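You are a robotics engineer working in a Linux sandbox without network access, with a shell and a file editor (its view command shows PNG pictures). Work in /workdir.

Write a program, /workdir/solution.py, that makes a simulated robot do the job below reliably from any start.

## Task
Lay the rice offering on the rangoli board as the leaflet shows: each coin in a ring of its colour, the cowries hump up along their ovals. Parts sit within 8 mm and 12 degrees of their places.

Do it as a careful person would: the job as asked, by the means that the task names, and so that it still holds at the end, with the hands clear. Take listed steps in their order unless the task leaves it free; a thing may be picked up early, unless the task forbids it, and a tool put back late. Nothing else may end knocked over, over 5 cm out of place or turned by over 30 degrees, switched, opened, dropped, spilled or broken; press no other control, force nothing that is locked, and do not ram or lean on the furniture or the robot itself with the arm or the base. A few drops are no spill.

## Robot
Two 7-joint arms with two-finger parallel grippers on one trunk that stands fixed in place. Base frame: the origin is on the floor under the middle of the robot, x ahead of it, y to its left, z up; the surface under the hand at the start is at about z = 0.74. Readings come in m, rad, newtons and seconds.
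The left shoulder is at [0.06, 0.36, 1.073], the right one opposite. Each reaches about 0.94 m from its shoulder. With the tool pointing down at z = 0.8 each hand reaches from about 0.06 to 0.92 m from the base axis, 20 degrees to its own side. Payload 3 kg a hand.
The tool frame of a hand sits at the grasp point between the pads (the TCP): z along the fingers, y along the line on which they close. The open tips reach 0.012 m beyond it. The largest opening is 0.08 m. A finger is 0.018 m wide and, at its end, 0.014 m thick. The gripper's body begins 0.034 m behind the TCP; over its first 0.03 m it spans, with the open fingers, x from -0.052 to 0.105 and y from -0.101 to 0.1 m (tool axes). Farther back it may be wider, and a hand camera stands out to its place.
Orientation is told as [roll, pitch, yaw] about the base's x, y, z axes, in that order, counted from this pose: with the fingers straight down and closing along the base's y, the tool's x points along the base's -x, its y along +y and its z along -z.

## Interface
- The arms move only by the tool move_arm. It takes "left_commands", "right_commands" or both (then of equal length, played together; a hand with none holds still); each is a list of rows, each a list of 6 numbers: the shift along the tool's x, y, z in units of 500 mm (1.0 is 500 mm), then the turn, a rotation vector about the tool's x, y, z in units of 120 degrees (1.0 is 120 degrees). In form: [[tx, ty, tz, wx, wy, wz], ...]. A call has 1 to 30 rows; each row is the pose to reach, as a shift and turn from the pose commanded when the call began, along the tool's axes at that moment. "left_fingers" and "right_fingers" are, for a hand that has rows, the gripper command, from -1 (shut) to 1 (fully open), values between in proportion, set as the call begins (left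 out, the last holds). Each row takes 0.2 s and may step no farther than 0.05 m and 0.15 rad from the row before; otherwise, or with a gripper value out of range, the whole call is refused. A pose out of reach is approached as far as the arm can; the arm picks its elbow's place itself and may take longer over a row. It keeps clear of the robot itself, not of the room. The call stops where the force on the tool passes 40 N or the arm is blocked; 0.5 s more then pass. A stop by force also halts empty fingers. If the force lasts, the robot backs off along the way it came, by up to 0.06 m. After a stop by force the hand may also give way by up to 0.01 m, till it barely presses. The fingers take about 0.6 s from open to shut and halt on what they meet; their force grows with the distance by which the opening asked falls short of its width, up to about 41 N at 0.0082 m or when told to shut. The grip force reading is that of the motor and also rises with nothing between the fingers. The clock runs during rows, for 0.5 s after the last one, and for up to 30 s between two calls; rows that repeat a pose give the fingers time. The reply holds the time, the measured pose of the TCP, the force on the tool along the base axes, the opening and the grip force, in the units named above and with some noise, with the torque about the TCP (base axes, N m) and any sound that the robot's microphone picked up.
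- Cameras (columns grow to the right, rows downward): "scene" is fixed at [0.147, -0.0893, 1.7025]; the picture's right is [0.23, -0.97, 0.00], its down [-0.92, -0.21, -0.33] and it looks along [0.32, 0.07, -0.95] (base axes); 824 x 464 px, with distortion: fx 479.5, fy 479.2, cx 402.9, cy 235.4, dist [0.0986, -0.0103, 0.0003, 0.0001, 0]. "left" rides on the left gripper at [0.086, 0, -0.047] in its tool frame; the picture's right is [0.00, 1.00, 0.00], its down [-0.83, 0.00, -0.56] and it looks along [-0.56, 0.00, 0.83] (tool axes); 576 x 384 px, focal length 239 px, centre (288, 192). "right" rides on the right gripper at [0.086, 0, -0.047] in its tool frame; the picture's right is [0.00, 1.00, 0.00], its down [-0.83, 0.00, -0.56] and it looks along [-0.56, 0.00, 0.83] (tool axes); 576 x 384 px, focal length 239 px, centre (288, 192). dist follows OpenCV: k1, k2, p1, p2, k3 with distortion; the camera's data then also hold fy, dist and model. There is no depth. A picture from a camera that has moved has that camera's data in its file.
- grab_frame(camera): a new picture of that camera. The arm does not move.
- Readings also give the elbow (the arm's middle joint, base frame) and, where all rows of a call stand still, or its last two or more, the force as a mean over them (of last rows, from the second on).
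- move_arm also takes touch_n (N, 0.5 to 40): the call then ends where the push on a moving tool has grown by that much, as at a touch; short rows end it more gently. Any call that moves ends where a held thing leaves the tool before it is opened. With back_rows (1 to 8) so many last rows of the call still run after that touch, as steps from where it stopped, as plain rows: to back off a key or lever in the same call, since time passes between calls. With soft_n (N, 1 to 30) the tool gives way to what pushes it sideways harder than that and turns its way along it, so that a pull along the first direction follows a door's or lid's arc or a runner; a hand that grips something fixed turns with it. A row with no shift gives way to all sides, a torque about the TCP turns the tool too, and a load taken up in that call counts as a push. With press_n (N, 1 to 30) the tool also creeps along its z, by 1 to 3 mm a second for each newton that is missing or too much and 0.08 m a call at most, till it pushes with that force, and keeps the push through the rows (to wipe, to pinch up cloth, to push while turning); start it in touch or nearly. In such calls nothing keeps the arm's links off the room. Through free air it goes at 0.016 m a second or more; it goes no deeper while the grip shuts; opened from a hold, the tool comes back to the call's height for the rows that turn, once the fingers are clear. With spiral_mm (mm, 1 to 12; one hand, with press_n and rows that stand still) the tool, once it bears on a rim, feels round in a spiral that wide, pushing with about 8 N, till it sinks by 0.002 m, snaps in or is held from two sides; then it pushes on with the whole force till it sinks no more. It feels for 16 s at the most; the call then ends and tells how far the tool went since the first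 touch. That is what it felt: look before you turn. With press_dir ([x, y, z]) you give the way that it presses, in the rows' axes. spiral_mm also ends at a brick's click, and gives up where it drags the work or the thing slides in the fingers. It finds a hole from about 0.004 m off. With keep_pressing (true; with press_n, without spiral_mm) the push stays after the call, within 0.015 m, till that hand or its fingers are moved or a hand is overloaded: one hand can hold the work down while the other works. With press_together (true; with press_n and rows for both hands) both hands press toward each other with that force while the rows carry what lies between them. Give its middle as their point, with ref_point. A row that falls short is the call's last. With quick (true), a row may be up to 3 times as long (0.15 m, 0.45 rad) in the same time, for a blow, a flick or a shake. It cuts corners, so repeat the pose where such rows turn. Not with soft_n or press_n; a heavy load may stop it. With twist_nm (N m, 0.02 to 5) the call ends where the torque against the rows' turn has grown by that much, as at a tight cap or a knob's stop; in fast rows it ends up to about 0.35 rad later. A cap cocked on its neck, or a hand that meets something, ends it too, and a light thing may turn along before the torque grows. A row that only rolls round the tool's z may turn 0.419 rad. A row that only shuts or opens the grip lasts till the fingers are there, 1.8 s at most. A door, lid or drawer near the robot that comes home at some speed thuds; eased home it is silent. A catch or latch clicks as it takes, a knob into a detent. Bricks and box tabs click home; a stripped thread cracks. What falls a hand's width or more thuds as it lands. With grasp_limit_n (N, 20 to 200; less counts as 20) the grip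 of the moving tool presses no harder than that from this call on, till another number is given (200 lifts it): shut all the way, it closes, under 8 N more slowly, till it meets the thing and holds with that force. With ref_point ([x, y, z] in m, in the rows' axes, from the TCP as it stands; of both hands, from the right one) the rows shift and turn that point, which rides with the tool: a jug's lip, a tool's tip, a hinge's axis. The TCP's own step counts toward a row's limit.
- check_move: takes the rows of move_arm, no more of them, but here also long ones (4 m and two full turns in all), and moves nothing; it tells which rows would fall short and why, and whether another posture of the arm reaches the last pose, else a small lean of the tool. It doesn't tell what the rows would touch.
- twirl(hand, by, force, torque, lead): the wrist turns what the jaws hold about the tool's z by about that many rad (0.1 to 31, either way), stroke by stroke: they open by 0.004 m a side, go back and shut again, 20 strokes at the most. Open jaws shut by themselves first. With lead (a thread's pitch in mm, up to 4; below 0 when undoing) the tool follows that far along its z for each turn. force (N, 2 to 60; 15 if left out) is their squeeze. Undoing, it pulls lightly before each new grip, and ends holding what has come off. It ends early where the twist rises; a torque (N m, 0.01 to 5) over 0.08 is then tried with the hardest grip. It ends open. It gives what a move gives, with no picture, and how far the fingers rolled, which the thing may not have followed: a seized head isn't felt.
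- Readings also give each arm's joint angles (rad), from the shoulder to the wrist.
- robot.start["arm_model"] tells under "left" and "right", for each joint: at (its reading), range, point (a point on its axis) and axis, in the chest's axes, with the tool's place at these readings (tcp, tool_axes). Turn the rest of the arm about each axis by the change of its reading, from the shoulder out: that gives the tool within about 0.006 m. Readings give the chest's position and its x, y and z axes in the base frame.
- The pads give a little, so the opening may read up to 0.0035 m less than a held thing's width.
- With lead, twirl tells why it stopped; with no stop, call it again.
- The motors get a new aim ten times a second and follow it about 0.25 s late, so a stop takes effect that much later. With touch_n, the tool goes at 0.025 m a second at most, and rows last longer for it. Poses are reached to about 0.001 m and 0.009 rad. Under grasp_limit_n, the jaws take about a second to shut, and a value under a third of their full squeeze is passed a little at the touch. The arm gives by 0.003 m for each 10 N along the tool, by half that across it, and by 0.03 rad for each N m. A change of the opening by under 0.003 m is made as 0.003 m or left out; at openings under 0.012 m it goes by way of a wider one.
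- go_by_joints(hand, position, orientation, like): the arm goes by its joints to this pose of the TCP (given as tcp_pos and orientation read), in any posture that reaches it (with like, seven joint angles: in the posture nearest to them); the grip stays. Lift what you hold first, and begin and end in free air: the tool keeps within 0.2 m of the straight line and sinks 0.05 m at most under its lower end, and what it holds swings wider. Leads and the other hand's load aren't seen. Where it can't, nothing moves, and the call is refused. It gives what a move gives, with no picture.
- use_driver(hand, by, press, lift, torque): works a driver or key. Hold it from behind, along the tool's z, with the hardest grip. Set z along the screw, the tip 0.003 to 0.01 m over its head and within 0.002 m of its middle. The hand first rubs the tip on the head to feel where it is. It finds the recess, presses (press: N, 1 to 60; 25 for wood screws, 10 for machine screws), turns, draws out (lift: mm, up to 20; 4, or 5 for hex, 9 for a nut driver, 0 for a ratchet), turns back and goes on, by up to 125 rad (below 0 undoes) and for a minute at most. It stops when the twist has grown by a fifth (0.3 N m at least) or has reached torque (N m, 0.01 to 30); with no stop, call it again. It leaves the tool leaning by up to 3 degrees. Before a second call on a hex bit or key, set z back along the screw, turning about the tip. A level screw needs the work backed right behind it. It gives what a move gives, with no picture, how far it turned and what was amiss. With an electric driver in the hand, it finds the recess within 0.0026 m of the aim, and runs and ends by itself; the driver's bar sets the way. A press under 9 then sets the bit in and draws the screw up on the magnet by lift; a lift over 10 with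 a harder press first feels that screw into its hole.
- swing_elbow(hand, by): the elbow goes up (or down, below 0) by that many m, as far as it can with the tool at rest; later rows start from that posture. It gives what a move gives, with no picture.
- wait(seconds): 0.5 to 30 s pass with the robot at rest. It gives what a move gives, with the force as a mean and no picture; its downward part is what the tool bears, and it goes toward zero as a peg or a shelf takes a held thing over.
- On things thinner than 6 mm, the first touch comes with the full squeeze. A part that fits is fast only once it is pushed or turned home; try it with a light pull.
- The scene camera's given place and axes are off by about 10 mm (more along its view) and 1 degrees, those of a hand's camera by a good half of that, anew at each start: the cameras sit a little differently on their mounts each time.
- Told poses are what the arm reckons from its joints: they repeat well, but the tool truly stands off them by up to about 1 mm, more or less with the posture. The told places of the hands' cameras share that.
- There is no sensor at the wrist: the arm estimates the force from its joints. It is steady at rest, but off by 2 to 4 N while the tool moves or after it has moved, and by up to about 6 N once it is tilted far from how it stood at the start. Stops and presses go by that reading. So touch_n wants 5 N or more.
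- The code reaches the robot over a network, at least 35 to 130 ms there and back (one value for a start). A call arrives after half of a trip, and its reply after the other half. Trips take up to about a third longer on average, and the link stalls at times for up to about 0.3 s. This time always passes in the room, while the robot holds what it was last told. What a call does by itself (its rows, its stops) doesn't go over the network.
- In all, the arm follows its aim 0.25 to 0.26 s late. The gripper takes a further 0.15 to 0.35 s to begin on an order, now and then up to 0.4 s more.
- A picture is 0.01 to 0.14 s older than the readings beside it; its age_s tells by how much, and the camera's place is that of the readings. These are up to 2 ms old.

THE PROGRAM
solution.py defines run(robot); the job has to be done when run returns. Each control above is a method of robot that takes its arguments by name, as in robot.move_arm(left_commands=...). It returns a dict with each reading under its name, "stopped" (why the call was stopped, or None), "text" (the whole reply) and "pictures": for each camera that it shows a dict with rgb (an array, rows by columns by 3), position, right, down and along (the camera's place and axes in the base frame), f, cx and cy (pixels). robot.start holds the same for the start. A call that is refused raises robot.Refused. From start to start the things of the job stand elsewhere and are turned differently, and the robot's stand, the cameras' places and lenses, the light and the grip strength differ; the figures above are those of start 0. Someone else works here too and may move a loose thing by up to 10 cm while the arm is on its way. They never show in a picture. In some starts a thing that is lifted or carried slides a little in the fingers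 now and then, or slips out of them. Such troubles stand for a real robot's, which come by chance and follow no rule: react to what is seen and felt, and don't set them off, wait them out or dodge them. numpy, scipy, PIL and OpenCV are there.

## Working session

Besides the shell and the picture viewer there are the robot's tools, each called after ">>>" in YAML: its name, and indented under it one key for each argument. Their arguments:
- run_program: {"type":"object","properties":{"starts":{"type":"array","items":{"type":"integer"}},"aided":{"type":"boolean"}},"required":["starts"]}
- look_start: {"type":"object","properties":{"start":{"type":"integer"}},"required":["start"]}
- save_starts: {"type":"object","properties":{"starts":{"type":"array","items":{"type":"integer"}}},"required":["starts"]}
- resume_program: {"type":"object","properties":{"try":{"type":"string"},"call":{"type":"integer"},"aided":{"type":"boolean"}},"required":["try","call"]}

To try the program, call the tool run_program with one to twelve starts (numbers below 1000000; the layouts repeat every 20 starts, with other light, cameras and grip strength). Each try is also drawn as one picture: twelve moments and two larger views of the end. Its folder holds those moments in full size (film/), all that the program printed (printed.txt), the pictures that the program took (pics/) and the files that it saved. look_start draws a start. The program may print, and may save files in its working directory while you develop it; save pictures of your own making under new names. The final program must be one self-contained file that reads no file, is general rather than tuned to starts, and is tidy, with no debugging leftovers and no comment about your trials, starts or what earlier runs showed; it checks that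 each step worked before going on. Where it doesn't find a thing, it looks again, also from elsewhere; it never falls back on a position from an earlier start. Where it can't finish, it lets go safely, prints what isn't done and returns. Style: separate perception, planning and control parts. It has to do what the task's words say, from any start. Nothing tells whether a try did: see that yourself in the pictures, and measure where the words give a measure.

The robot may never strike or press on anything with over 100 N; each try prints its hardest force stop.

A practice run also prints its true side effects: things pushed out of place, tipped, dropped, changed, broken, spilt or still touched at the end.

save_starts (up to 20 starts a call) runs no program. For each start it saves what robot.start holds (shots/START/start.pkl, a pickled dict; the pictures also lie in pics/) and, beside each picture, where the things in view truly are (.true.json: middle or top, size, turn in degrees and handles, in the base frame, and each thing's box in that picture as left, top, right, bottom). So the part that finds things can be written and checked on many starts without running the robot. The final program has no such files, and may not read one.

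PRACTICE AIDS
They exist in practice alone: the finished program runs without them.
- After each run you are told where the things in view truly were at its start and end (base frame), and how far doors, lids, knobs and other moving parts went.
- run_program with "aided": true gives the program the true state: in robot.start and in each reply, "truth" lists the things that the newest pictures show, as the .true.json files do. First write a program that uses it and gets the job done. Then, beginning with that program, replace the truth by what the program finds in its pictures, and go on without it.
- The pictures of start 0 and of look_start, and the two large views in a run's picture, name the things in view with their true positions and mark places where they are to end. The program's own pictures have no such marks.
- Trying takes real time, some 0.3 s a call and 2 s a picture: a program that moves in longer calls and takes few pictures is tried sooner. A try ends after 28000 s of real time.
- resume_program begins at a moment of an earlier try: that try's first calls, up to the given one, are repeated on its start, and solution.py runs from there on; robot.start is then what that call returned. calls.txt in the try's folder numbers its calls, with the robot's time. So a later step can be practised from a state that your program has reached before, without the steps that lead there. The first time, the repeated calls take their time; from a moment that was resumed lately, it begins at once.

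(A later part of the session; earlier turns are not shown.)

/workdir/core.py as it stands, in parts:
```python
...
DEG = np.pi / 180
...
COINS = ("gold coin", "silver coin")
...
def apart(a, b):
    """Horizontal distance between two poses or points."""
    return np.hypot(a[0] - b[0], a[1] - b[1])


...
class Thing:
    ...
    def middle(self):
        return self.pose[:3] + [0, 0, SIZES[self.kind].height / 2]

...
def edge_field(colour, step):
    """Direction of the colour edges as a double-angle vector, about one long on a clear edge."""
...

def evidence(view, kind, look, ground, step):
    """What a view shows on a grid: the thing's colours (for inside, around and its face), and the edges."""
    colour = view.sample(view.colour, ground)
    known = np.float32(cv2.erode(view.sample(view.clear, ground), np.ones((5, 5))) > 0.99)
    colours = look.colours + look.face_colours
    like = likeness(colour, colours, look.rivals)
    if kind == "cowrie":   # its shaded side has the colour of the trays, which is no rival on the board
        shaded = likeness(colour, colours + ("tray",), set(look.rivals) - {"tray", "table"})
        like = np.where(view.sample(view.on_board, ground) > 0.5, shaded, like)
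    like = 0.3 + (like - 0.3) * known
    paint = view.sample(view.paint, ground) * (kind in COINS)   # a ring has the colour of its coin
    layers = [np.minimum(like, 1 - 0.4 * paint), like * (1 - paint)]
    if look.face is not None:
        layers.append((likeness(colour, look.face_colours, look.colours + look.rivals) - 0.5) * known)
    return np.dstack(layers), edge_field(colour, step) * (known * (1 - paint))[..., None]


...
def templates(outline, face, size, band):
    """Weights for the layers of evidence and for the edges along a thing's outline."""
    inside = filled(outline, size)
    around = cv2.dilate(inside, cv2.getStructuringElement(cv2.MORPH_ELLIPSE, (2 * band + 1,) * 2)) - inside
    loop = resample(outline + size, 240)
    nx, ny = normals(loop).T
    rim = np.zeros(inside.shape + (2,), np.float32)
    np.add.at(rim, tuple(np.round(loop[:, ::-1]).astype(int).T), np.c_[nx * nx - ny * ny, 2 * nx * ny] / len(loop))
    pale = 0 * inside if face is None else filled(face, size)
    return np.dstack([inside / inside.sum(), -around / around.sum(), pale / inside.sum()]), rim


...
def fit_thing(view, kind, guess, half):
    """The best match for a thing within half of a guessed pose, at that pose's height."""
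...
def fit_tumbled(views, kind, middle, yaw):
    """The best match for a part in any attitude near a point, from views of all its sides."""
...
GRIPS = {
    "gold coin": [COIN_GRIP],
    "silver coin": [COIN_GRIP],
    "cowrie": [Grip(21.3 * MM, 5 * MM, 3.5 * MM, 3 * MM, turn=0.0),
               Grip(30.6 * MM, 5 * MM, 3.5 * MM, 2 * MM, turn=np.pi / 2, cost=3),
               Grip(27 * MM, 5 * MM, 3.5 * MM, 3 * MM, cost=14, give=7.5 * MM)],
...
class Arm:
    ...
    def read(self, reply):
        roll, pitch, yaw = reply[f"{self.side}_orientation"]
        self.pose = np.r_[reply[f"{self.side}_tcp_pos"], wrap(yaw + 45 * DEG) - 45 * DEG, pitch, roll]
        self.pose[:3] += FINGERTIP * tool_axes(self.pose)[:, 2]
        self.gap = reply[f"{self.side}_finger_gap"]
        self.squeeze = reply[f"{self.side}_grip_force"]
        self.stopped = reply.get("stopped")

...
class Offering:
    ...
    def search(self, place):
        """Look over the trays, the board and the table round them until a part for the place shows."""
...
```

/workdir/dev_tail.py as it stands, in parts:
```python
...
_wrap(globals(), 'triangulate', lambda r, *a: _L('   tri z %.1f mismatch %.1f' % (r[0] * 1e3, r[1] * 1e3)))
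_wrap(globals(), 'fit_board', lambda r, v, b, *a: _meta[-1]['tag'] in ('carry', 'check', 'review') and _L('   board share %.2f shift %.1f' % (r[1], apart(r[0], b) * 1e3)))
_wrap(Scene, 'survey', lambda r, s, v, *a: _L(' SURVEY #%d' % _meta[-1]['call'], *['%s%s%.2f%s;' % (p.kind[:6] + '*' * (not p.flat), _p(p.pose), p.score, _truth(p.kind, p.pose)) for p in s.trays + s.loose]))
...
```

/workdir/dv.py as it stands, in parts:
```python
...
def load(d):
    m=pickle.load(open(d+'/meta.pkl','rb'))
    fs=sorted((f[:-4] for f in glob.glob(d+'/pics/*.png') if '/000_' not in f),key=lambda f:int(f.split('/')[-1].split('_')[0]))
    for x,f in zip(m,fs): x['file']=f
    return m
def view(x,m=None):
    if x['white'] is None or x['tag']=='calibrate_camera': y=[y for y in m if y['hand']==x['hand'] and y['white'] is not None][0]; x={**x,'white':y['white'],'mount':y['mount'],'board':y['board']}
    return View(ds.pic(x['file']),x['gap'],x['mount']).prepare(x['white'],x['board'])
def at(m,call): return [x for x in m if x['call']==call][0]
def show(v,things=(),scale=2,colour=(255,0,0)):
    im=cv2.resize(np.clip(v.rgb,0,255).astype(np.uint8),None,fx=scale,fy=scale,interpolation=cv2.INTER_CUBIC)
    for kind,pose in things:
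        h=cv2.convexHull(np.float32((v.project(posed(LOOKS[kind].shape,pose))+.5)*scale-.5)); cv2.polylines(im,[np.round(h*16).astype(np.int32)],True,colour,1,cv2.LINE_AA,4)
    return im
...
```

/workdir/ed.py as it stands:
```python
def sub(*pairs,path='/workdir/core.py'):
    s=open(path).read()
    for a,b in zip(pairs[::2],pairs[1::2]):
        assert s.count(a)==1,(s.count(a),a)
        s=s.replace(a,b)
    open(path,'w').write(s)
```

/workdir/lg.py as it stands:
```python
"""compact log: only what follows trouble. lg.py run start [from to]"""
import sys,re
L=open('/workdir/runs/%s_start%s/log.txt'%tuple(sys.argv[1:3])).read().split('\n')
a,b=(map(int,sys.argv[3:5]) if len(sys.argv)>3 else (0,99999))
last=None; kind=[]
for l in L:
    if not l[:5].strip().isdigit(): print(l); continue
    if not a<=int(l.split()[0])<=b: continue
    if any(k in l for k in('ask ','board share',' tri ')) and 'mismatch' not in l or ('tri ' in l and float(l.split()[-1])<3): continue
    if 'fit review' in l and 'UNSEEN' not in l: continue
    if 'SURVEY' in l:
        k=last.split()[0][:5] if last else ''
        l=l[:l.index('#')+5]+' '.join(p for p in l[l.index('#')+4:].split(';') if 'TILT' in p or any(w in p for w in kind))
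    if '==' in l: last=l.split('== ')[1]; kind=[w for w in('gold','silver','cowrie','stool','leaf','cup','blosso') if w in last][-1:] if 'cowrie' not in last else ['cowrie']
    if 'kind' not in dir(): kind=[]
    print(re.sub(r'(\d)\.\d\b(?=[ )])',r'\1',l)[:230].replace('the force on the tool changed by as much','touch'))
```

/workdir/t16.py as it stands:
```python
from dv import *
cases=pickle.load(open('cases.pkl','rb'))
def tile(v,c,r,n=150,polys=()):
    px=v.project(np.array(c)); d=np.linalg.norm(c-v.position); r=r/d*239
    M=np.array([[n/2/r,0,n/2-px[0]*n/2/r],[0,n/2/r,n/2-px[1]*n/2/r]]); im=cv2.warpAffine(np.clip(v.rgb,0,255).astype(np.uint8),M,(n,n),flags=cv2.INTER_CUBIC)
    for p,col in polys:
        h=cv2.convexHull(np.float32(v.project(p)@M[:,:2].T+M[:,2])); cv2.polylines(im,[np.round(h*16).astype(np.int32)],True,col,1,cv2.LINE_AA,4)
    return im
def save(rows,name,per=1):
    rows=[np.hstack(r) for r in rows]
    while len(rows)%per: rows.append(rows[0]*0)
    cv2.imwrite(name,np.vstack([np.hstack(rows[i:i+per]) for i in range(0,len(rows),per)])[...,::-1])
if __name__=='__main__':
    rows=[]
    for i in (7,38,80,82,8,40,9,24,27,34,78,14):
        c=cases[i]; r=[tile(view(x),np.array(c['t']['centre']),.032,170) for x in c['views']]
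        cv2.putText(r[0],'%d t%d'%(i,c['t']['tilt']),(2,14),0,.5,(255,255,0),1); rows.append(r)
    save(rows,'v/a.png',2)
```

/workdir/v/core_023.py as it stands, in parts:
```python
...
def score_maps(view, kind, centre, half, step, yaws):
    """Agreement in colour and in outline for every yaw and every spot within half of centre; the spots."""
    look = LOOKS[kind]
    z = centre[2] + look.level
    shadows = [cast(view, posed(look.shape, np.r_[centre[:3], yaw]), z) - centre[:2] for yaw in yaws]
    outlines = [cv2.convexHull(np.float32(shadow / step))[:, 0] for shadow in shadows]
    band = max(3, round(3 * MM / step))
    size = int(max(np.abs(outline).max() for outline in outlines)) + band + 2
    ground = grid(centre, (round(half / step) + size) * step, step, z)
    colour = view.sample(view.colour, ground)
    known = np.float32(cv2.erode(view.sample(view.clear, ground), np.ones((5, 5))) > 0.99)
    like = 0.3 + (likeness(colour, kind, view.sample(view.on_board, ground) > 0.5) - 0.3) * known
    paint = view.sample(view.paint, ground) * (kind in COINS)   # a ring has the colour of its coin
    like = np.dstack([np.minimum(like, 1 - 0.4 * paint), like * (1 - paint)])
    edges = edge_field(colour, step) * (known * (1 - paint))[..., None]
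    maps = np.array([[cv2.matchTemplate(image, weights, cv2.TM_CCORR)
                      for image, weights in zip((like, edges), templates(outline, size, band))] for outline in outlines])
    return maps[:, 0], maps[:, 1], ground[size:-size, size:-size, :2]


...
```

```bash
cd /workdir && python lg.py 024 90 | cut -c1-170 | head -120
```

```text
  28      stop : touch z759 F [0.2, 1.5, 1.4]
  29      stop : touch z759 F [0.2, 0.4, 1.2]
  44    fit calibrate_camera #18 leaflet (692 8 739 -3) 0.66 
  44  SURVEY #18 f
  44 CAL True leaflet [683.  22.] right (505 23 759 -87) | err 0 -1 z740 dyaw -0 [-2.  6.  7.]
  67    fit calibrate_camera #27 leaflet (692 9 739 -3) 0.62 
  67  SURVEY #27 f
  67 CAL True leaflet [682.  22.] left (504 24 759 -87) | err -0 -0 z740 dyaw -0 [-0. -2. -4.]
  67 == far gold coin (593 122 759 -87)
  75    fit inspect #29 gold coin (473 318 753 90) 1.37 | err 1 0 z754
  76    fit inspect #31 gold coin (471 318 753 90) 1.38 | err -0 0 z754
  76   inspect True (472 318 753 90) | err 0 0 z754
  76   plan left (472 318 752 45) (593 122 760 48) open 46 cost 1 
  85   pick True (472 318 752 45) gap 30 16.9N
  90   carry True (592 122 777 47) gap 30 17.6N
  95   put (593 122 760 48) gap 40.8
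  97    fit check #43 gold coin (593 123 759 93) 1.03 | err 0 1 z760
  97   accept [1 0. ]
  97 == near gold coin (406 114 759 -87)
 101    fit inspect #45 gold coin (368 319 753 90) 1.36 | err 0 1 z754
 103    fit inspect #47 gold coin (368 319 753 90) 1.35 | err 0 1 z754
 103   inspect True (368 319 753 90) | err 0 1 z754
 103   plan left (368 319 752 0) (406 114 760 3) open 46 cost 3 
 112   pick True (368 319 752 -0) gap 30 17.6N
 116   carry True (407 113 777 2) gap 30 17.3N
 120   put (406 114 760 3) gap 40.8
 123    fit check #59 gold coin (407 115 759 93) 1.04 | err 1 0 z760
 123   accept [1 0. ]
 123 == far silver coin (602 -64 759 -87)
 126    fit inspect #61 silver coin (524 317 753 90) 1.53 | err 0 -0 z754
 127    fit inspect #63 silver coin (523 318 753 90) 1.46 | err -0 0 z754
 127   inspect True (524 318 753 90) | err -0 -0 z754
 127   plan left (524 318 752 -30) (602 -64 760 -27) open 46 cost 0 
 136   pick True (523 317 752 -30) gap 30 16.5N
 143   carry True (602 -64 777 -27) gap 30 17.3N
 148   put (601 -65 760 -28) gap 40.5
 151    fit check #76 silver coin (603 -65 759 93) 0.99 | err 1 -0 z760
 151   accept [1 0. ]
 151 == near silver coin (415 -72 759 -87)
 154    fit inspect #78 silver coin (420 318 753 90) 1.52 | err 0 0 z754
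 155    fit inspect #80 silver coin (419 319 753 90) 1.45 | err -0 1 z754
 155   inspect True (420 318 753 90) | err 0 0 z754
 155   plan left (420 318 752 45) (415 -72 760 48) open 46 cost 0 
 165   pick True (419 319 751 45) gap 30 17.0N
 173   carry True (415 -72 777 47) gap 30 17.4N
 177   put (415 -72 760 48) gap 40.8
 180    fit check #93 silver coin (415 -72 759 93) 1.11 | err -0 0 z760
 180   accept [0 0. ]
 180 == far cowrie (604 29 759 -87)
 186    fit inspect #96 cowrie (523 244 744 90) 1.04 | err -0 -0 z745 dyaw -0
 188    fit inspect #98 cowrie (523 244 744 90) 0.82 | err -0 -0 z745 dyaw -0
 188   inspect True (523 244 744 90) | err -0 -0 z745 dyaw -0
 188   plan left (523 244 746 -90) (604 29 761 -87) open 36 cost 4 
 197   pick True (523 244 747 -90) gap 21 17.2N
 201   DROP cowrie (545 184 779 -90) (557 153 781 -89)
 201   carry LOST (557 153 781 -89) gap 33 0.2N
 206  SURVEY #108  cowrie(540 201 744 89)1.00| err 1 0 z753 dyaw -2  cowrie(418 245 744 91)0.97| err -1 -0 z745 dyaw 1  cowrie(470 245 744 270)0.94| err -1 -0 z745 dyaw 0
 212 == far cowrie (604 29 759 -87)
 228   examine #118 cowrie (538 200 753 91) tilt 4 @-45 1.51 | err -0 -0 z753 dyaw 0
 228   plan left (538 200 754 -89) (604 29 761 -87) open 38 cost 3 
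 251   pick True (538 200 754 -89) gap 21 16.8N
 255   carry True (603 29 779 -88) gap 21 16.9N
 260   put (604 29 761 -87) gap 30.9
 263    fit check #130 cowrie (605 30 759 92) 1.17 | err 0 0 z760 dyaw -0
 263   REJECT [1 1. ]
 263 == far cowrie (604 29 759 -87)
 279   examine #139 cowrie (604 30 759 89) tilt 1 @178 1.52 | err -0 0 z760 dyaw -3
 279   accept [1 3.7]
 294 == cowrie on the silver side (509 -74 759 3)
 310   examine #149 cowrie (470 245 746 -90) tilt 2 @-28 1.35 | err -1 -0 z745 dyaw 0
 310      unreach left hand would fall short: row 4, 5, 6, 7, 8 (row 4: joint 7 at its end (1 is at the shoulder); short by 0.004 m and 1.274 rad; another posture of the 
 310      unreach left hand would fall short: row 5 (row 5: joint 7 at its end (1 is at the shoulder); short by 0.019 m and 1.117 rad; another posture of the arm reaches 
 310      unreach left hand would fall short: row 4, 5, 6, 7, 8 (row 4: joint 7 at its end (1 is at the shoulder); short by 0.004 m and 1.274 rad; another posture of the 
 310      unreach left hand would fall short: row 5 (row 5: joint 7 at its end (1 is at the shoulder); short by 0.019 m and 1.117 rad; another posture of the arm reaches 
 310   plan left (470 245 746 -90) (509 -74 761 -177) open 36 cost 6 
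 332   pick True (470 245 745 -90) gap 21 17.4N
 336   DROP cowrie (480 159 779 -113) (483 128 779 -122)
 336   carry LOST (483 128 779 -122) gap 33 0.2N
 344  SURVEY #164  cowrie(476 178 739 251)1.09| err -0 -0 z740 dyaw -2  cowrie(418 245 744 90)1.01| err -1 -0 z745 dyaw -0  cowrie(366 246 744 -89)0.95| err -1 -0 z745 dy
 349 == cowrie on the silver side (509 -74 759 3)
 365   examine #174 cowrie (476 178 740 -106) tilt 5 @-129 1.58 | err -0 -0 z740 dyaw 1
 365      unreach left hand would fall short: row 5 (row 5: joint 7 at its end (1 is at the shoulder); short by 0.014 m and 1.065 rad; another posture of the arm reaches 
 365   plan left (474 172 741 -106 lean-6) (502 -75 761 -177 lean-6) open 36 cost 14 
 387   pick True (474 172 742 -106 lean-6) gap 20 16.9N
 393   carry True (502 -75 779 -178 lean-6) gap 20 17.3N
 397   put (502 -75 762 -177 lean-6) gap 30.9
 400    fit check #187 cowrie (508 -75 759 -179) 1.14 | err -0 -1 z760 dyaw -2
 400   accept [0 2. ]
 425   examine #199 gold coin NONE
 425    fit examine #199 gold coin (405 115 759 -87) 0.75 | err -0 0 z760
 425    fit examine #199 silver coin (598 -63 759 -87) 0.94 | err -3 1 z760
 425    fit examine #199 silver coin (414 -74 759 -87) 1.05 | err -1 -1 z760
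 425    fit examine #199 cowrie (603 29 759 -267) 1.13 | err -1 -1 z760 dyaw 1
 425    fit examine #199 cowrie (507 -74 759 -177) 1.05 | err -1 -0 z760 dyaw 0
 425 == far gold coin (593 122 759 -87)
 448   examine #208 gold coin NONE
 463  SURVEY #210  gold c(590 120 759 0)0.95| err -2 -2 z760
 463 == far gold coin (593 122 759 -87)
 481   examine #218 gold coin NONE
 500  SURVEY #221  gold c(590 120 759 0)0.97| err -2 -1 z760
 500 == far gold coin (593 122 759 -87)
 518   examine #229 gold coin NONE
 537  SURVEY #232  gold c(590 120 759 0)0.94| err -2 -1 z760
 537 == far gold coin (593 122 759 -87)
 555   examine #240 gold coin NONE
 573  SURVEY #243  gold c(590 120 759 0)0.95| err -2 -1 z760
 573 == far gold coin (593 122 759 -87)
 577  SURVEY #245  gold c(590 120 759 0)0.95| err -2 -1 z760
 584  SURVEY #248  gold c(590 120 759 0)0.95| err -2 -1 z760
 590  SURVEY #250  gold c(589 119 759 0)0.87| err -3 -2 z760
 599  SURVEY #253  gold c(589 119 759 0)0.87| err -3 -2 z760
 607  SURVEY #256  gold c(589 119 759 0)0.87| err -3 -2 z760
 614  SURVEY #259  gold c(589 119 759 0)0.87| err -3 -2 z760
 621  SURVEY #262  gold c(589 119 759 0)0.87| err -3 -2 z760
 627  SURVEY #265  gold c(589 119 759 0)0.87| err -3 -2 z760
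 633  SURVEY #268  gold c(589 119 759 0)0.87| err -3 -2 z760
 633 == cowrie on the gold side (500 124 759 3)
 653   examine #277 cowrie (419 245 745 92) tilt 3 @1 1.29 | err -0 -0 z745 dyaw 2
 653      unreach left hand would fall short: row 4, 5, 6, 7, 8 (row 4: joint 7 at its end (1 is at the shoulder); short by 0.004 m and 1.187 rad; another posture of the 
 653      unreach left hand would fall short: row 5 (row 5: joint 7 at its end (1 is at the shoulder); short by 0.016 m and 1.222 rad; another posture of the arm reaches 
```

```bash
cd /workdir
cat > lg.py <<'E'
"""compact log: only attempts with trouble. lg.py run start [from to [filter]]"""
import sys,re
L=open('/workdir/runs/%s_start%s/log.txt'%tuple(sys.argv[1:3])).read().split('\n')
a,b=(map(int,sys.argv[3:5]) if len(sys.argv)>3 else (0,99999)); only=sys.argv[5] if len(sys.argv)>5 else ''
blocks=[[]]
for l in L:
    if '== ' in l: blocks.append([])
    blocks[-1].append(l)
for B in blocks[1:]:
    txt='\n'.join(B); name=B[0].split('== ')[1]
    if not a<=int(B[0].split()[0])<=b or only not in name: continue
    if not re.search('FAILED|LOST|UNSEEN|REJECT|False|examine|short|Traceback|limit|SURVEY|END',txt): continue
    kind='cowrie' if 'cowrie' in name else 'blosso' if 'blossom' in name else [w for w in('gold','silver','stool','leaf','cup') if w in name][0]
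    out=[]; un=0
    for l in B:
        if not l[:5].strip().isdigit(): out.append(l); continue
        t,l=l.strip().split(' ',1); l=l.strip()
        if l.startswith(('ask','board share','tri','carry True','put','inspect True')): continue
        if l.startswith('unreach'): un+=1; continue
        if l.startswith('fit') and 'UNSEEN' not in l and not l.startswith('fit check'): continue
        if l.startswith('SURVEY'): l=l[:l.index('#')+5]+''.join(p for p in l[l.index('#')+4:].split(';') if 'TILT' in p or kind in p)
        if l.startswith('pick True'): l='pick'+l.split(')')[1]
        if l.startswith('stop'): l=re.sub(r' F .*','',l.replace(': ',''))
        if l.startswith('=='): l=t+' '+l.split('(')[0]
        if l.startswith('plan'): l='unreach%d '%un*(un>0)+l; un=0
        if l.startswith('DROP'): l='DROP'
        if l.startswith('carry'): l='LOST'+l[10:].split('gap')[0]
        out.append(re.sub(r'(\d)\.\d\b(?=[ )])',r'\1',l).replace('the force on the tool changed by as much','touch').replace('| err','e').replace('examine','ex').replace(' coin','')[:200])
    print(' ; '.join(out))
E
grep "fit review" runs/024_start90/log.txt | head -8; python lg.py 024 90 700 3000 leaf | head -12;  python lg.py 024 92 0 3000 blossom | tail -12; tail -5 runs/024_start92/log.txt | cut -c1-200; tail -3 runs/024_start92/calls.txt | cut -c1-300
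```

```text
 212    fit review #110 gold coin (588.7 120.0 759.8 -87) 0.82 | err -4.3 -2.0 z760
 212    fit review #110 gold coin (405.5 114.8 759.8 -87) 0.75 | err -0.5 -0.2 z760
 212    fit review #110 silver coin (598.5 -64.1 759.8 -87) 0.84 | err -3.5 0.9 z760
 212    fit review #110 silver coin (414.4 -74.6 759.8 -87) 1.04 | err -1.6 -1.6 z760
 294    fit review #141 gold coin (588.7 120.0 759.8 -87) 0.79 | err -4.3 -2.0 z760
 294    fit review #141 gold coin (405.5 114.9 759.8 -87) 0.76 | err -0.5 -0.1 z760
 294    fit review #141 silver coin (601.5 -66.0 759.8 -87) 0.95 | err -0.5 -1.0 z760
 294    fit review #141 silver coin (414.7 -74.2 759.8 -87) 1.05 | err -1.3 -1.2 z760
857 == leaf  ; plan right (469 -241 754 89) (503 39 790 93) open 73 cost 1.9 ; pick gap 58 17.2N ; DROP ; LOST (498 6 808 92)  ; SURVEY #378  leaf(465 -85 759 285)1.29e -0 -0 z752 dyaw 0
890 == leaf  ; short (479 -85 835 -180) (471 -76 835 -133) ; ex #388 leaf (466 -86 758 -75) tilt 1 @32 1.54 e 0 -1 z752 dyaw 0 ; unreach1 plan right (457 -55 760 -75) (503 51 790 -87) open 73 cost 64 touchdown ; stop touch z763.9 ; stop touch z763.9 ; pick FAILED (458 -54 764 -75) gap 73 0.1N ; SURVEY #397  leaf(466 -85 759 285)1.24e 0 -0 z752 dyaw -0
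935 == leaf  ; short (480 -85 835 -180) (473 -76 836 -133) ; ex #407 leaf (466 -85 759 -75) tilt 1 @15 1.55 e 0 -0 z752 dyaw 0 ; unreach1 plan right (459 -60 760 -75) (503 45 790 -87) open 73 cost 71 touchdown ; stop touch z763.8 ; stop touch z763.8 ; pick FAILED (459 -61 763 -75) gap 72 0.0N ; SURVEY #416  leaf(465 -85 759 285)1.24e -0 0 z752 dyaw -0
978 == leaf  ; short (479 -85 835 -180) (473 -79 835 -133) ; ex #426 leaf (466 -85 759 -75) tilt 1 @15 1.56 e 0 -0 z752 dyaw -0 ; unreach2 plan right (459 -60 760 -75) (503 45 790 -87) open 73 cost 83 touchdown ; stop touch z764.0 ; stop touch z763.9 ; pick FAILED (459 -61 764 -75) gap 73 0.5N ; SURVEY #436  leaf(465 -85 759 284)1.22e -0 -0 z752 dyaw -1
1022 == leaf  ; short (479 -85 835 -180) (472 -80 834 -133) ; ex #446 leaf (466 -85 759 -75) tilt 1 @60 1.56 e 0 -0 z752 dyaw -0 ; unreach1 plan right (457 -50 760 -75) (503 55 790 -87) open 66 cost 83 touchdown ; stop touch z763.7 ; stop touch z763.9 ; pick FAILED (457 -50 764 -76) gap 68 0.2N ; SURVEY #456  leaf(465 -85 759 285)1.23e -0 -0 z752 dyaw -0
1071 == leaf  ; short (479 -85 835 -180) (472 -77 836 -133) ; ex #466 leaf (466 -86 759 -75) tilt 1 @15 1.52 e 0 -1 z752 dyaw 0 ; unreach1 plan right (459 -61 760 -75) (503 45 790 -87) open 73 cost 95 touchdown ; stop touch z763.6 ; stop touch z764.1 ; pick FAILED (459 -61 764 -75) gap 73 0.7N ; SURVEY #475  leaf(465 -85 759 284)1.23e -0 -0 z752 dyaw -1 ; short (617 -65 857 -180) (610 -56 857 -130) ; ex #486 silver NONE
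1342 == leaf  ; short (479 -84 835 -180) (472 -76 836 -133) ; ex #594 leaf (466 -85 759 -75) tilt 0 @-180 1.57 e 0 -0 z752 dyaw 0 ; unreach1 plan right (456 -50 760 -75) (503 55 790 -87) open 73 cost 99 touchdown ; stop touch z763.6 ; stop touch z763.7 ; pick FAILED (456 -50 763 -75) gap 72 0.3N ; SURVEY #604  leaf(465 -85 759 285)1.24e -0 -0 z752 dyaw -0
1394 == leaf  ; short (479 -85 835 -180) (472 -75 836 -133) ; ex #614 leaf (466 -85 759 -75) tilt 0 @-180 1.54 e 0 -0 z752 dyaw 0 ; unreach3 plan right (459 -60 760 -75) (503 45 790 -87) open 73 cost 107 touchdown ; stop touch z763.4 ; stop touch z763.5 ; pick FAILED (460 -59 763 -75) gap 72 0.1N ; SURVEY #625  leaf(465 -85 759 285)1.24e -0 -0 z752 dyaw -0
1439 == leaf  ; short (479 -85 835 -180) (472 -77 835 -133) ; ex #635 leaf (466 -85 759 -75) tilt 1 @76 1.54 e 0 -0 z752 dyaw 0 ; unreach1 plan right (457 -50 760 -75) (503 55 790 -87) open 73 cost 111 touchdown ; stop touch z763.8 ; stop touch z763.8 ; pick FAILED (456 -50 763 -75) gap 72 0.1N ; SURVEY #645  leaf(465 -84 759 285)1.24e -0 0 z752 dyaw -0
1488 == leaf  ; short (479 -84 835 -180) (472 -77 835 -133) ; ex #655 leaf (466 -87 759 -75) tilt 2 @-6 1.50 e 0 -2 z752 dyaw -0 ; unreach2 plan right (457 -53 761 -75 lean-6) (503 55 791 -87 lean-6) open 73 cost 127 touchdown ; stop touch z764.2 ; pick FAILED (457 -52 764 -75 lean-6) gap 72 0.0N ; SURVEY #665  leaf(465 -85 759 285)1.23e -0 -0 z752 dyaw -0
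1532 == leaf  ; short (479 -85 835 -180) (472 -77 835 -133) ; ex #675 leaf (466 -85 759 -75) tilt 0 @-180 1.57 e 0 -0 z752 dyaw 0 ; unreach3 plan right (459 -60 760 -75) (503 45 790 -87) open 73 cost 119 touchdown ; stop touch z763.6 ; stop touch z763.6 ; pick FAILED (459 -59 763 -75) gap 72 0.5N ; SURVEY #686  leaf(465 -85 759 285)1.24e -0 -0 z752 dyaw -0
1574 == leaf  ; short (479 -85 835 -180) (472 -77 836 -133) ; ex #696 leaf (467 -87 760 -75) tilt 2 @15 1.49 e 1 -2 z752 dyaw -0 ; unreach2 plan right (460 -62 760 -75) (503 45 790 -87) open 73 cost 139 touchdown ; stop touch z763.9 ; stop touch z763.9 ; pick FAILED (460 -61 763 -75) gap 72 0.6N ; SURVEY #706  leaf(465 -85 759 285)1.24e -0 -0 z752 dyaw -0
1349 == blossom at the leaf's tip  ; plan right (413 -373 747 60) (490 -114 794 90) open 40 cost 2.3 ; pick gap 24 1.0N ; stop the held thing left the tool; the comman z754.8 ; LOST (413 -374 754 60)  ; SURVEY #619  blosso(420 -420 745 101)0.97e -2 -0 z745 blosso(412 -373 745 101)0.96e -2 -0 z745 blosso(240 -216 740 0)0.61e -174 156 z745 blosso(239 -293 740 0)0.46e -175 79 z745 blosso(240 -322 740 0)
1396 == blossom at the leaf's tip  ; ex #629 blossom (414 -372 745 101) tilt 10 @29 1.44 e -1 0 z745 ; unreach4 plan right (414 -372 746 -120) (490 -114 793 -90) open 40 cost 2.5 ; pick gap 24 0.6N ; DROP ; LOST (433 -305 776 -112)  ; SURVEY #645  blosso(420 -420 745 101)0.93e -2 -0 z745 blosso(423 -343 745 101)0.92e -0 0 z745 blosso(240 -273 740 0)0.68e -183 70 z745 blosso(240 -247 740 0)0.54e -183 95 z745 blosso(240 -216 740 0)0.
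1450 == blossom at the leaf's tip  ; ex #655 blossom (422 -343 745 101) tilt 8 @-2 1.42 e -1 0 z745 ; unreach8 plan right (422 -343 746 -75) (490 -114 793 -90) open 40 cost 2.3 ; pick gap 25 1.6N ; fit check #691 blossom (489 -115 792 86) 0.89 e -1 -1 z792 ; accept [1 0. ]
1532 == blossom at the leaf's base  ; ex #701 blossom (421 -419 745 100) tilt 16 @-98 1.42 e -1 0 z745 ; unreach8 plan right (421 -420 746 -90 lean-6) (495 -39 793 -104 lean-6) open 34 cost 8.6 ; stop the held thing left the tool; the comman z746.7 ; pick gap 24 1.0N ; DROP ; LOST (460 -213 804 -98 lean-6)  ; SURVEY #720  blosso(240 -273 740 0)0.68e -208 -41 z740 TILT 180 blosso(240 -247 740 0)0.54e -208 -15 z740 TILT 180 blosso(240 -216 740 0)0.61e -208 15 z740 TILT 180 blosso(239 -293 740 0)0.46e -209 -6
1589 == blossom at the leaf's base  ; short (462 -232 836 -180) (459 -227 835 -153) ; ex #730 blossom (447 -232 739 153) tilt 177 @77 2.11 e -1 -0 z740 TILT 180 ; plan right (446 -228 746 -73 lean38) (412 -146 770 -4 lean-28) open 41 cost 67.8 ; pick gap 25 0.8N ; fit check #757 blossom (414 -145 760 107) 0.11 UNSEEN e -24 -0 z760 TILT 180
1683 == blossom at the leaf's base  ; short (427 -146 836 -180) (420 -138 835 -139) ; ex #765 blossom (437 -145 758 -90) tilt 174 @80 1.79 e -1 -0 z760 TILT 180 ; plan right (440 -145 764 -10 lean-28) (413 -145 771 -94 lean46) open 40 cost 63.9 ; stop the held thing left the tool; the comman z764.1 ; pick gap 24 0.9N ; fit check #781 blossom (415 -131 760 -175) 0.28 UNSEEN e -0 -0 z760 TILT 180
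1767 == blossom at the leaf's base  ; short (414 -132 836 -95) (420 -142 833 -145 lean3) ; ex #790 blossom (415 -130 759 -93) tilt 174 @41 1.71 e -0 0 z760 TILT 180 ; plan right (415 -125 767 -94 lean46) (411 -146 769 -4 lean-28) open 41 cost 64.8 ; pick gap 25 1.0N ; short (413 -133 835 -61 lean19) (413 -133 803 -61 lean19) ; short (420 -450 990 0) (412 -142 810 -59 lean18) ; END calls 814 cpu 518 missing ['far gold', 'far silver', 'near silver', "blossom at the leaf's base"] ; 
1843      ask 25.4 (20) -> 25.2 1.0N
1843   pick True (415.5 -125.1 767.7 -94 lean46) gap 25.2 1.0N
1855      short (413.5 -133.7 835.1 -61 lean19) (413.0 -133.5 803.1 -61 lean19)
1857      short (420.0 -450.0 990.0 0) (412.1 -142.5 810.2 -59 lean18)
1857 END calls 814 cpu 518 missing ['far gold coin', 'far silver coin', 'near silver coin', "blossom at the leaf's base"]
812 1854.7 s move_arm
813 1855.9 s move_arm
814 1857.2 s move_arm
```

```bash
cd /workdir && python - <<'E'
import pickle
s=pickle.load(open('shots/0/start.pkl','rb'))
for j in s['arm_model']['left']['joints'] if 'joints' in s['arm_model']['left'] else s['arm_model']['left']: print(j if not isinstance(j,dict) else (j['at'],j['range']),end=' ')
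E
cat > t27.py <<'E'
from t16 import *; import sys,core
from multiprocessing import Pool
def groups(run):
    m=load('runs/'+run); G=[]; cur=[]
    for x in m:
        if x['tag']=='examine':
            cur.append(x)
            if len(cur)==4: G.append(cur); cur=[]
    return G
def target(g):
    c=np.mean([x['pose'][:2] for x in g],0); T=[t for x in g for t in x['truth'] if t['kind'] in GRIPS]
    return min(T,key=lambda t:apart(t['centre'],c))
def one(g):
    t=target(g); V=[view(x) for x in g]; c=np.array(t['centre']); f=fit_tumbled(V,t['kind'],c+[.003,-.003,.002],0)
    o=max((fit_tumbled(V,k,f.middle,0).score,k) for k in ('gold coin','silver coin','cup','blossom') if k!=t['kind'])
    return '%s %.2f e%s t%.0f (%s %.2f)'%(t['kind'][:4],f.score,np.round((f.middle-c)*1e3,1),np.linalg.norm(f.tilt)/DEG,o[1][:4],o[0])
if __name__=='__main__':
    cv2.setNumThreads(1); G=[]
    for r in (90,91,92,93):
        seen=[]
        for g in groups('024_start%d'%r):
            t=target(g)
            if t['kind'] in COINS and abs(t['centre'][2]-.761)<.002 and sum(apart(t['centre'],s)<.001 for s in seen)<1: seen.append(t['centre']); G.append(g)
    print('\n'.join(Pool(2).map(one,G)))
E
python t27.py; python - <<'E'
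from dv import *
m=load('runs/024_start92'); v=view(at(m,645),m); cv2.imwrite('v/a.png',show(v,[('blossom',np.array([.24,y,.74,0])) for y in(-.273,-.247,-.216)],scale=1.5)[...,::-1])
E
```

```text
at range point axis slides tcp tool_axes gold 1.04 e[-0.9 -0.8  1.3] t12 (cup 1.13)
silv 1.12 e[-0.   0.9  2. ] t12 (cup 1.53)
gold 0.98 e[-0.9 -1.6  2. ] t12 (cup 1.21)
gold 1.10 e[-1.6 -0.9  2. ] t14 (cup 1.26)
silv 1.48 e[ 0.7 -0.7  0.6] t2 (blos 1.17)
silv 1.24 e[ 0.8  0.8 -1.2] t10 (blos 1.25)
gold 0.80 e[-1.6 -2.3  1.3] t12 (cup 0.96)
gold 1.19 e[-0.1 -1.6  2. ] t12 (cup 1.20)
silv 1.26 e[-1.6  0.   2.7] t10 (cup 1.33)
silv 1.23 e[-0.8 -0.7  2.7] t4 (cup 1.25)
gold 0.63 e[-2.2  0.3  1.3] t9 (cup 0.51)
```

View /workdir/v/a.png

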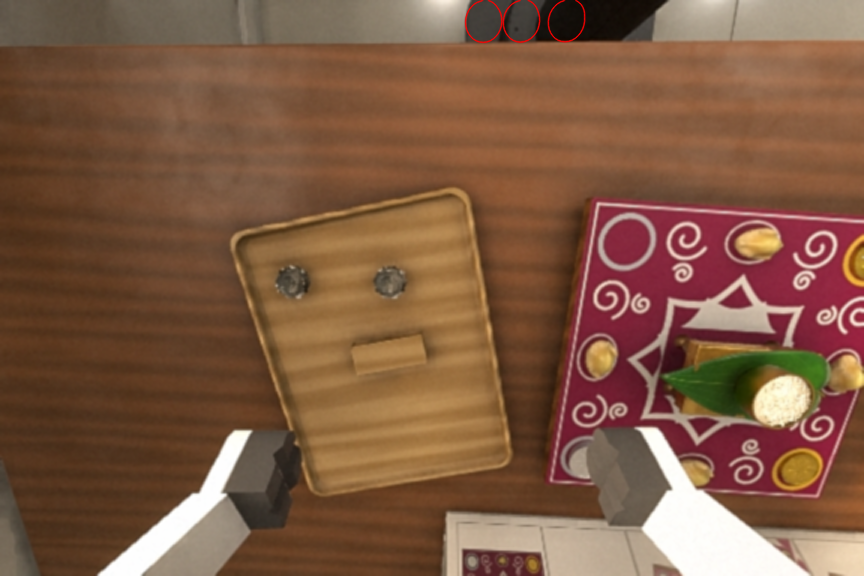

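```bash
cd /workdir && cat > e5.py <<'E'
from ed import sub
sub('''    return np.dstack(layers), edge_field(colour, step) * (known * (1 - paint))[..., None]
''','''    edges = edge_field(colour, step) * (known * (1 - paint))[..., None]
    return np.dstack(layers), np.dstack([edges, CREDIT * paint]) if kind in COINS else edges
''')
sub('''    rim = np.zeros(inside.shape + (2,), np.float32)
    np.add.at(rim, tuple(np.round(loop[:, ::-1]).astype(int).T), np.c_[nx * nx - ny * ny, 2 * nx * ny] / len(loop))
''','''    rim = np.zeros(inside.shape + (3,), np.float32)
    weights = np.c_[nx * nx - ny * ny, 2 * nx * ny, np.ones_like(nx)] / len(loop)
    np.add.at(rim, tuple(np.round(loop[:, ::-1]).astype(int).T), weights)
''')
sub("def evidence(","CREDIT = 0.0\n\n\ndef evidence(")
E
python e5.py; python -c "
import pickle
s=pickle.load(open('shots/0/start.pkl','rb'));print(s['arm_model']['left']['range'])"
cat > t28.py <<'E'
from t27 import *
def job(a):
    x,k,g,h,t=a; v=view(x); out=[]
    for core.CREDIT in CR:
        f=fit_thing(v,k,g,h); out.append((apart(f.pose,t['centre'])*1e3,f.score))
    return out
def job2(g):
    t=target(g); V=[view(x) for x in g]; c=np.array(t['centre']); out=[]
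    for core.CREDIT in CR:
        f=fit_tumbled(V,t['kind'],c+[.003,-.003,.002],0); out.append((apart(f.pose,c)*1e3,(f.middle[2]-c[2]-.0005)*1e3,np.linalg.norm(f.tilt)/DEG,f.score))
    return out
CR=(0,.3,.5,.7)
if __name__=='__main__':
    cv2.setNumThreads(1); J={'check':[],'review':[]}; np.set_printoptions(precision=2,suppress=True,linewidth=150); P=Pool(2)
    for d in sorted(glob.glob('runs/02[014]_start*')):
        seen=[]
        for x in load(d):
            for k,g,h,p,s in x['fits']:
                if k in COINS and x['tag'] in J:
                    t=min((t for t in x['truth'] if t['kind']==k),key=lambda t:apart(t['centre'],g),default=None)
                    if t and apart(t['centre'],g)<.01 and (x['tag']=='check' or sum(apart(u,g)<.002 for u in seen)<1): J[x['tag']].append((x,k,g,h,t)); seen+=[g]*(x['tag']=='review')
    for tag in J:
        R=np.array(P.map(job,J[tag])); print(tag,len(R),'err mean',R[...,0].mean(0),'90%',np.percentile(R[...,0],90,0),'max',R[...,0].max(0),'score min',R[...,1].min(0),'10%',np.percentile(R[...,1],10,0))
    G=[]
    for r in (90,91,92,93):
        seen=[]
        for g in groups('024_start%d'%r):
            t=target(g)
            if t['kind'] in COINS and abs(t['centre'][2]-.761)<.002 and sum(apart(t['centre'],s)<.001 for s in seen)<1: seen.append(t['centre']); G.append(g)
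    R=np.array(P.map(job2,G)); print('examine err,z,tilt,score mean\n',R.mean(0).T,'\nmax',R.max(0).T,'min score',R.min(0)[:,3])
E
python t28.py
```

```text
[[-2.86234, 2.86234], [-1.72788, 1.72788], [-2.86234, 2.86234], [0.10472, 3.03687], [-2.86234, 2.86234], [-0.57596, 3.12414], [-3.64774, 2.07694]]
check 82 err mean [1.6  1.51 1.46 1.37] 90% [2.39 2.39 2.27 2.24] max [4.17 4.14 4.12 2.83] score min [0.93 1.04 1.1  1.18] 10% [1.   1.1  1.17 1.24]
review 75 err mean [2.15 1.37 1.27 1.22] 90% [4.   2.16 2.16 2.09] max [9.02 3.06 2.69 2.64] score min [0.65 0.81 0.89 0.97] 10% [0.77 0.95 1.02 1.1 ]
examine err,z,tilt,score mean
 [[1.55 1.2  1.13 1.36]
 [1.03 0.93 0.72 0.49]
 [9.91 7.73 6.06 5.5 ]
 [1.1  1.23 1.33 1.44]] 
max [[ 2.76  2.51  3.33  4.97]
 [ 2.21  2.3   2.2   2.21]
 [14.02 12.9   9.6   9.72]
 [ 1.48  1.48  1.52  1.64]] min score [0.63 0.73 0.79 0.88]
```

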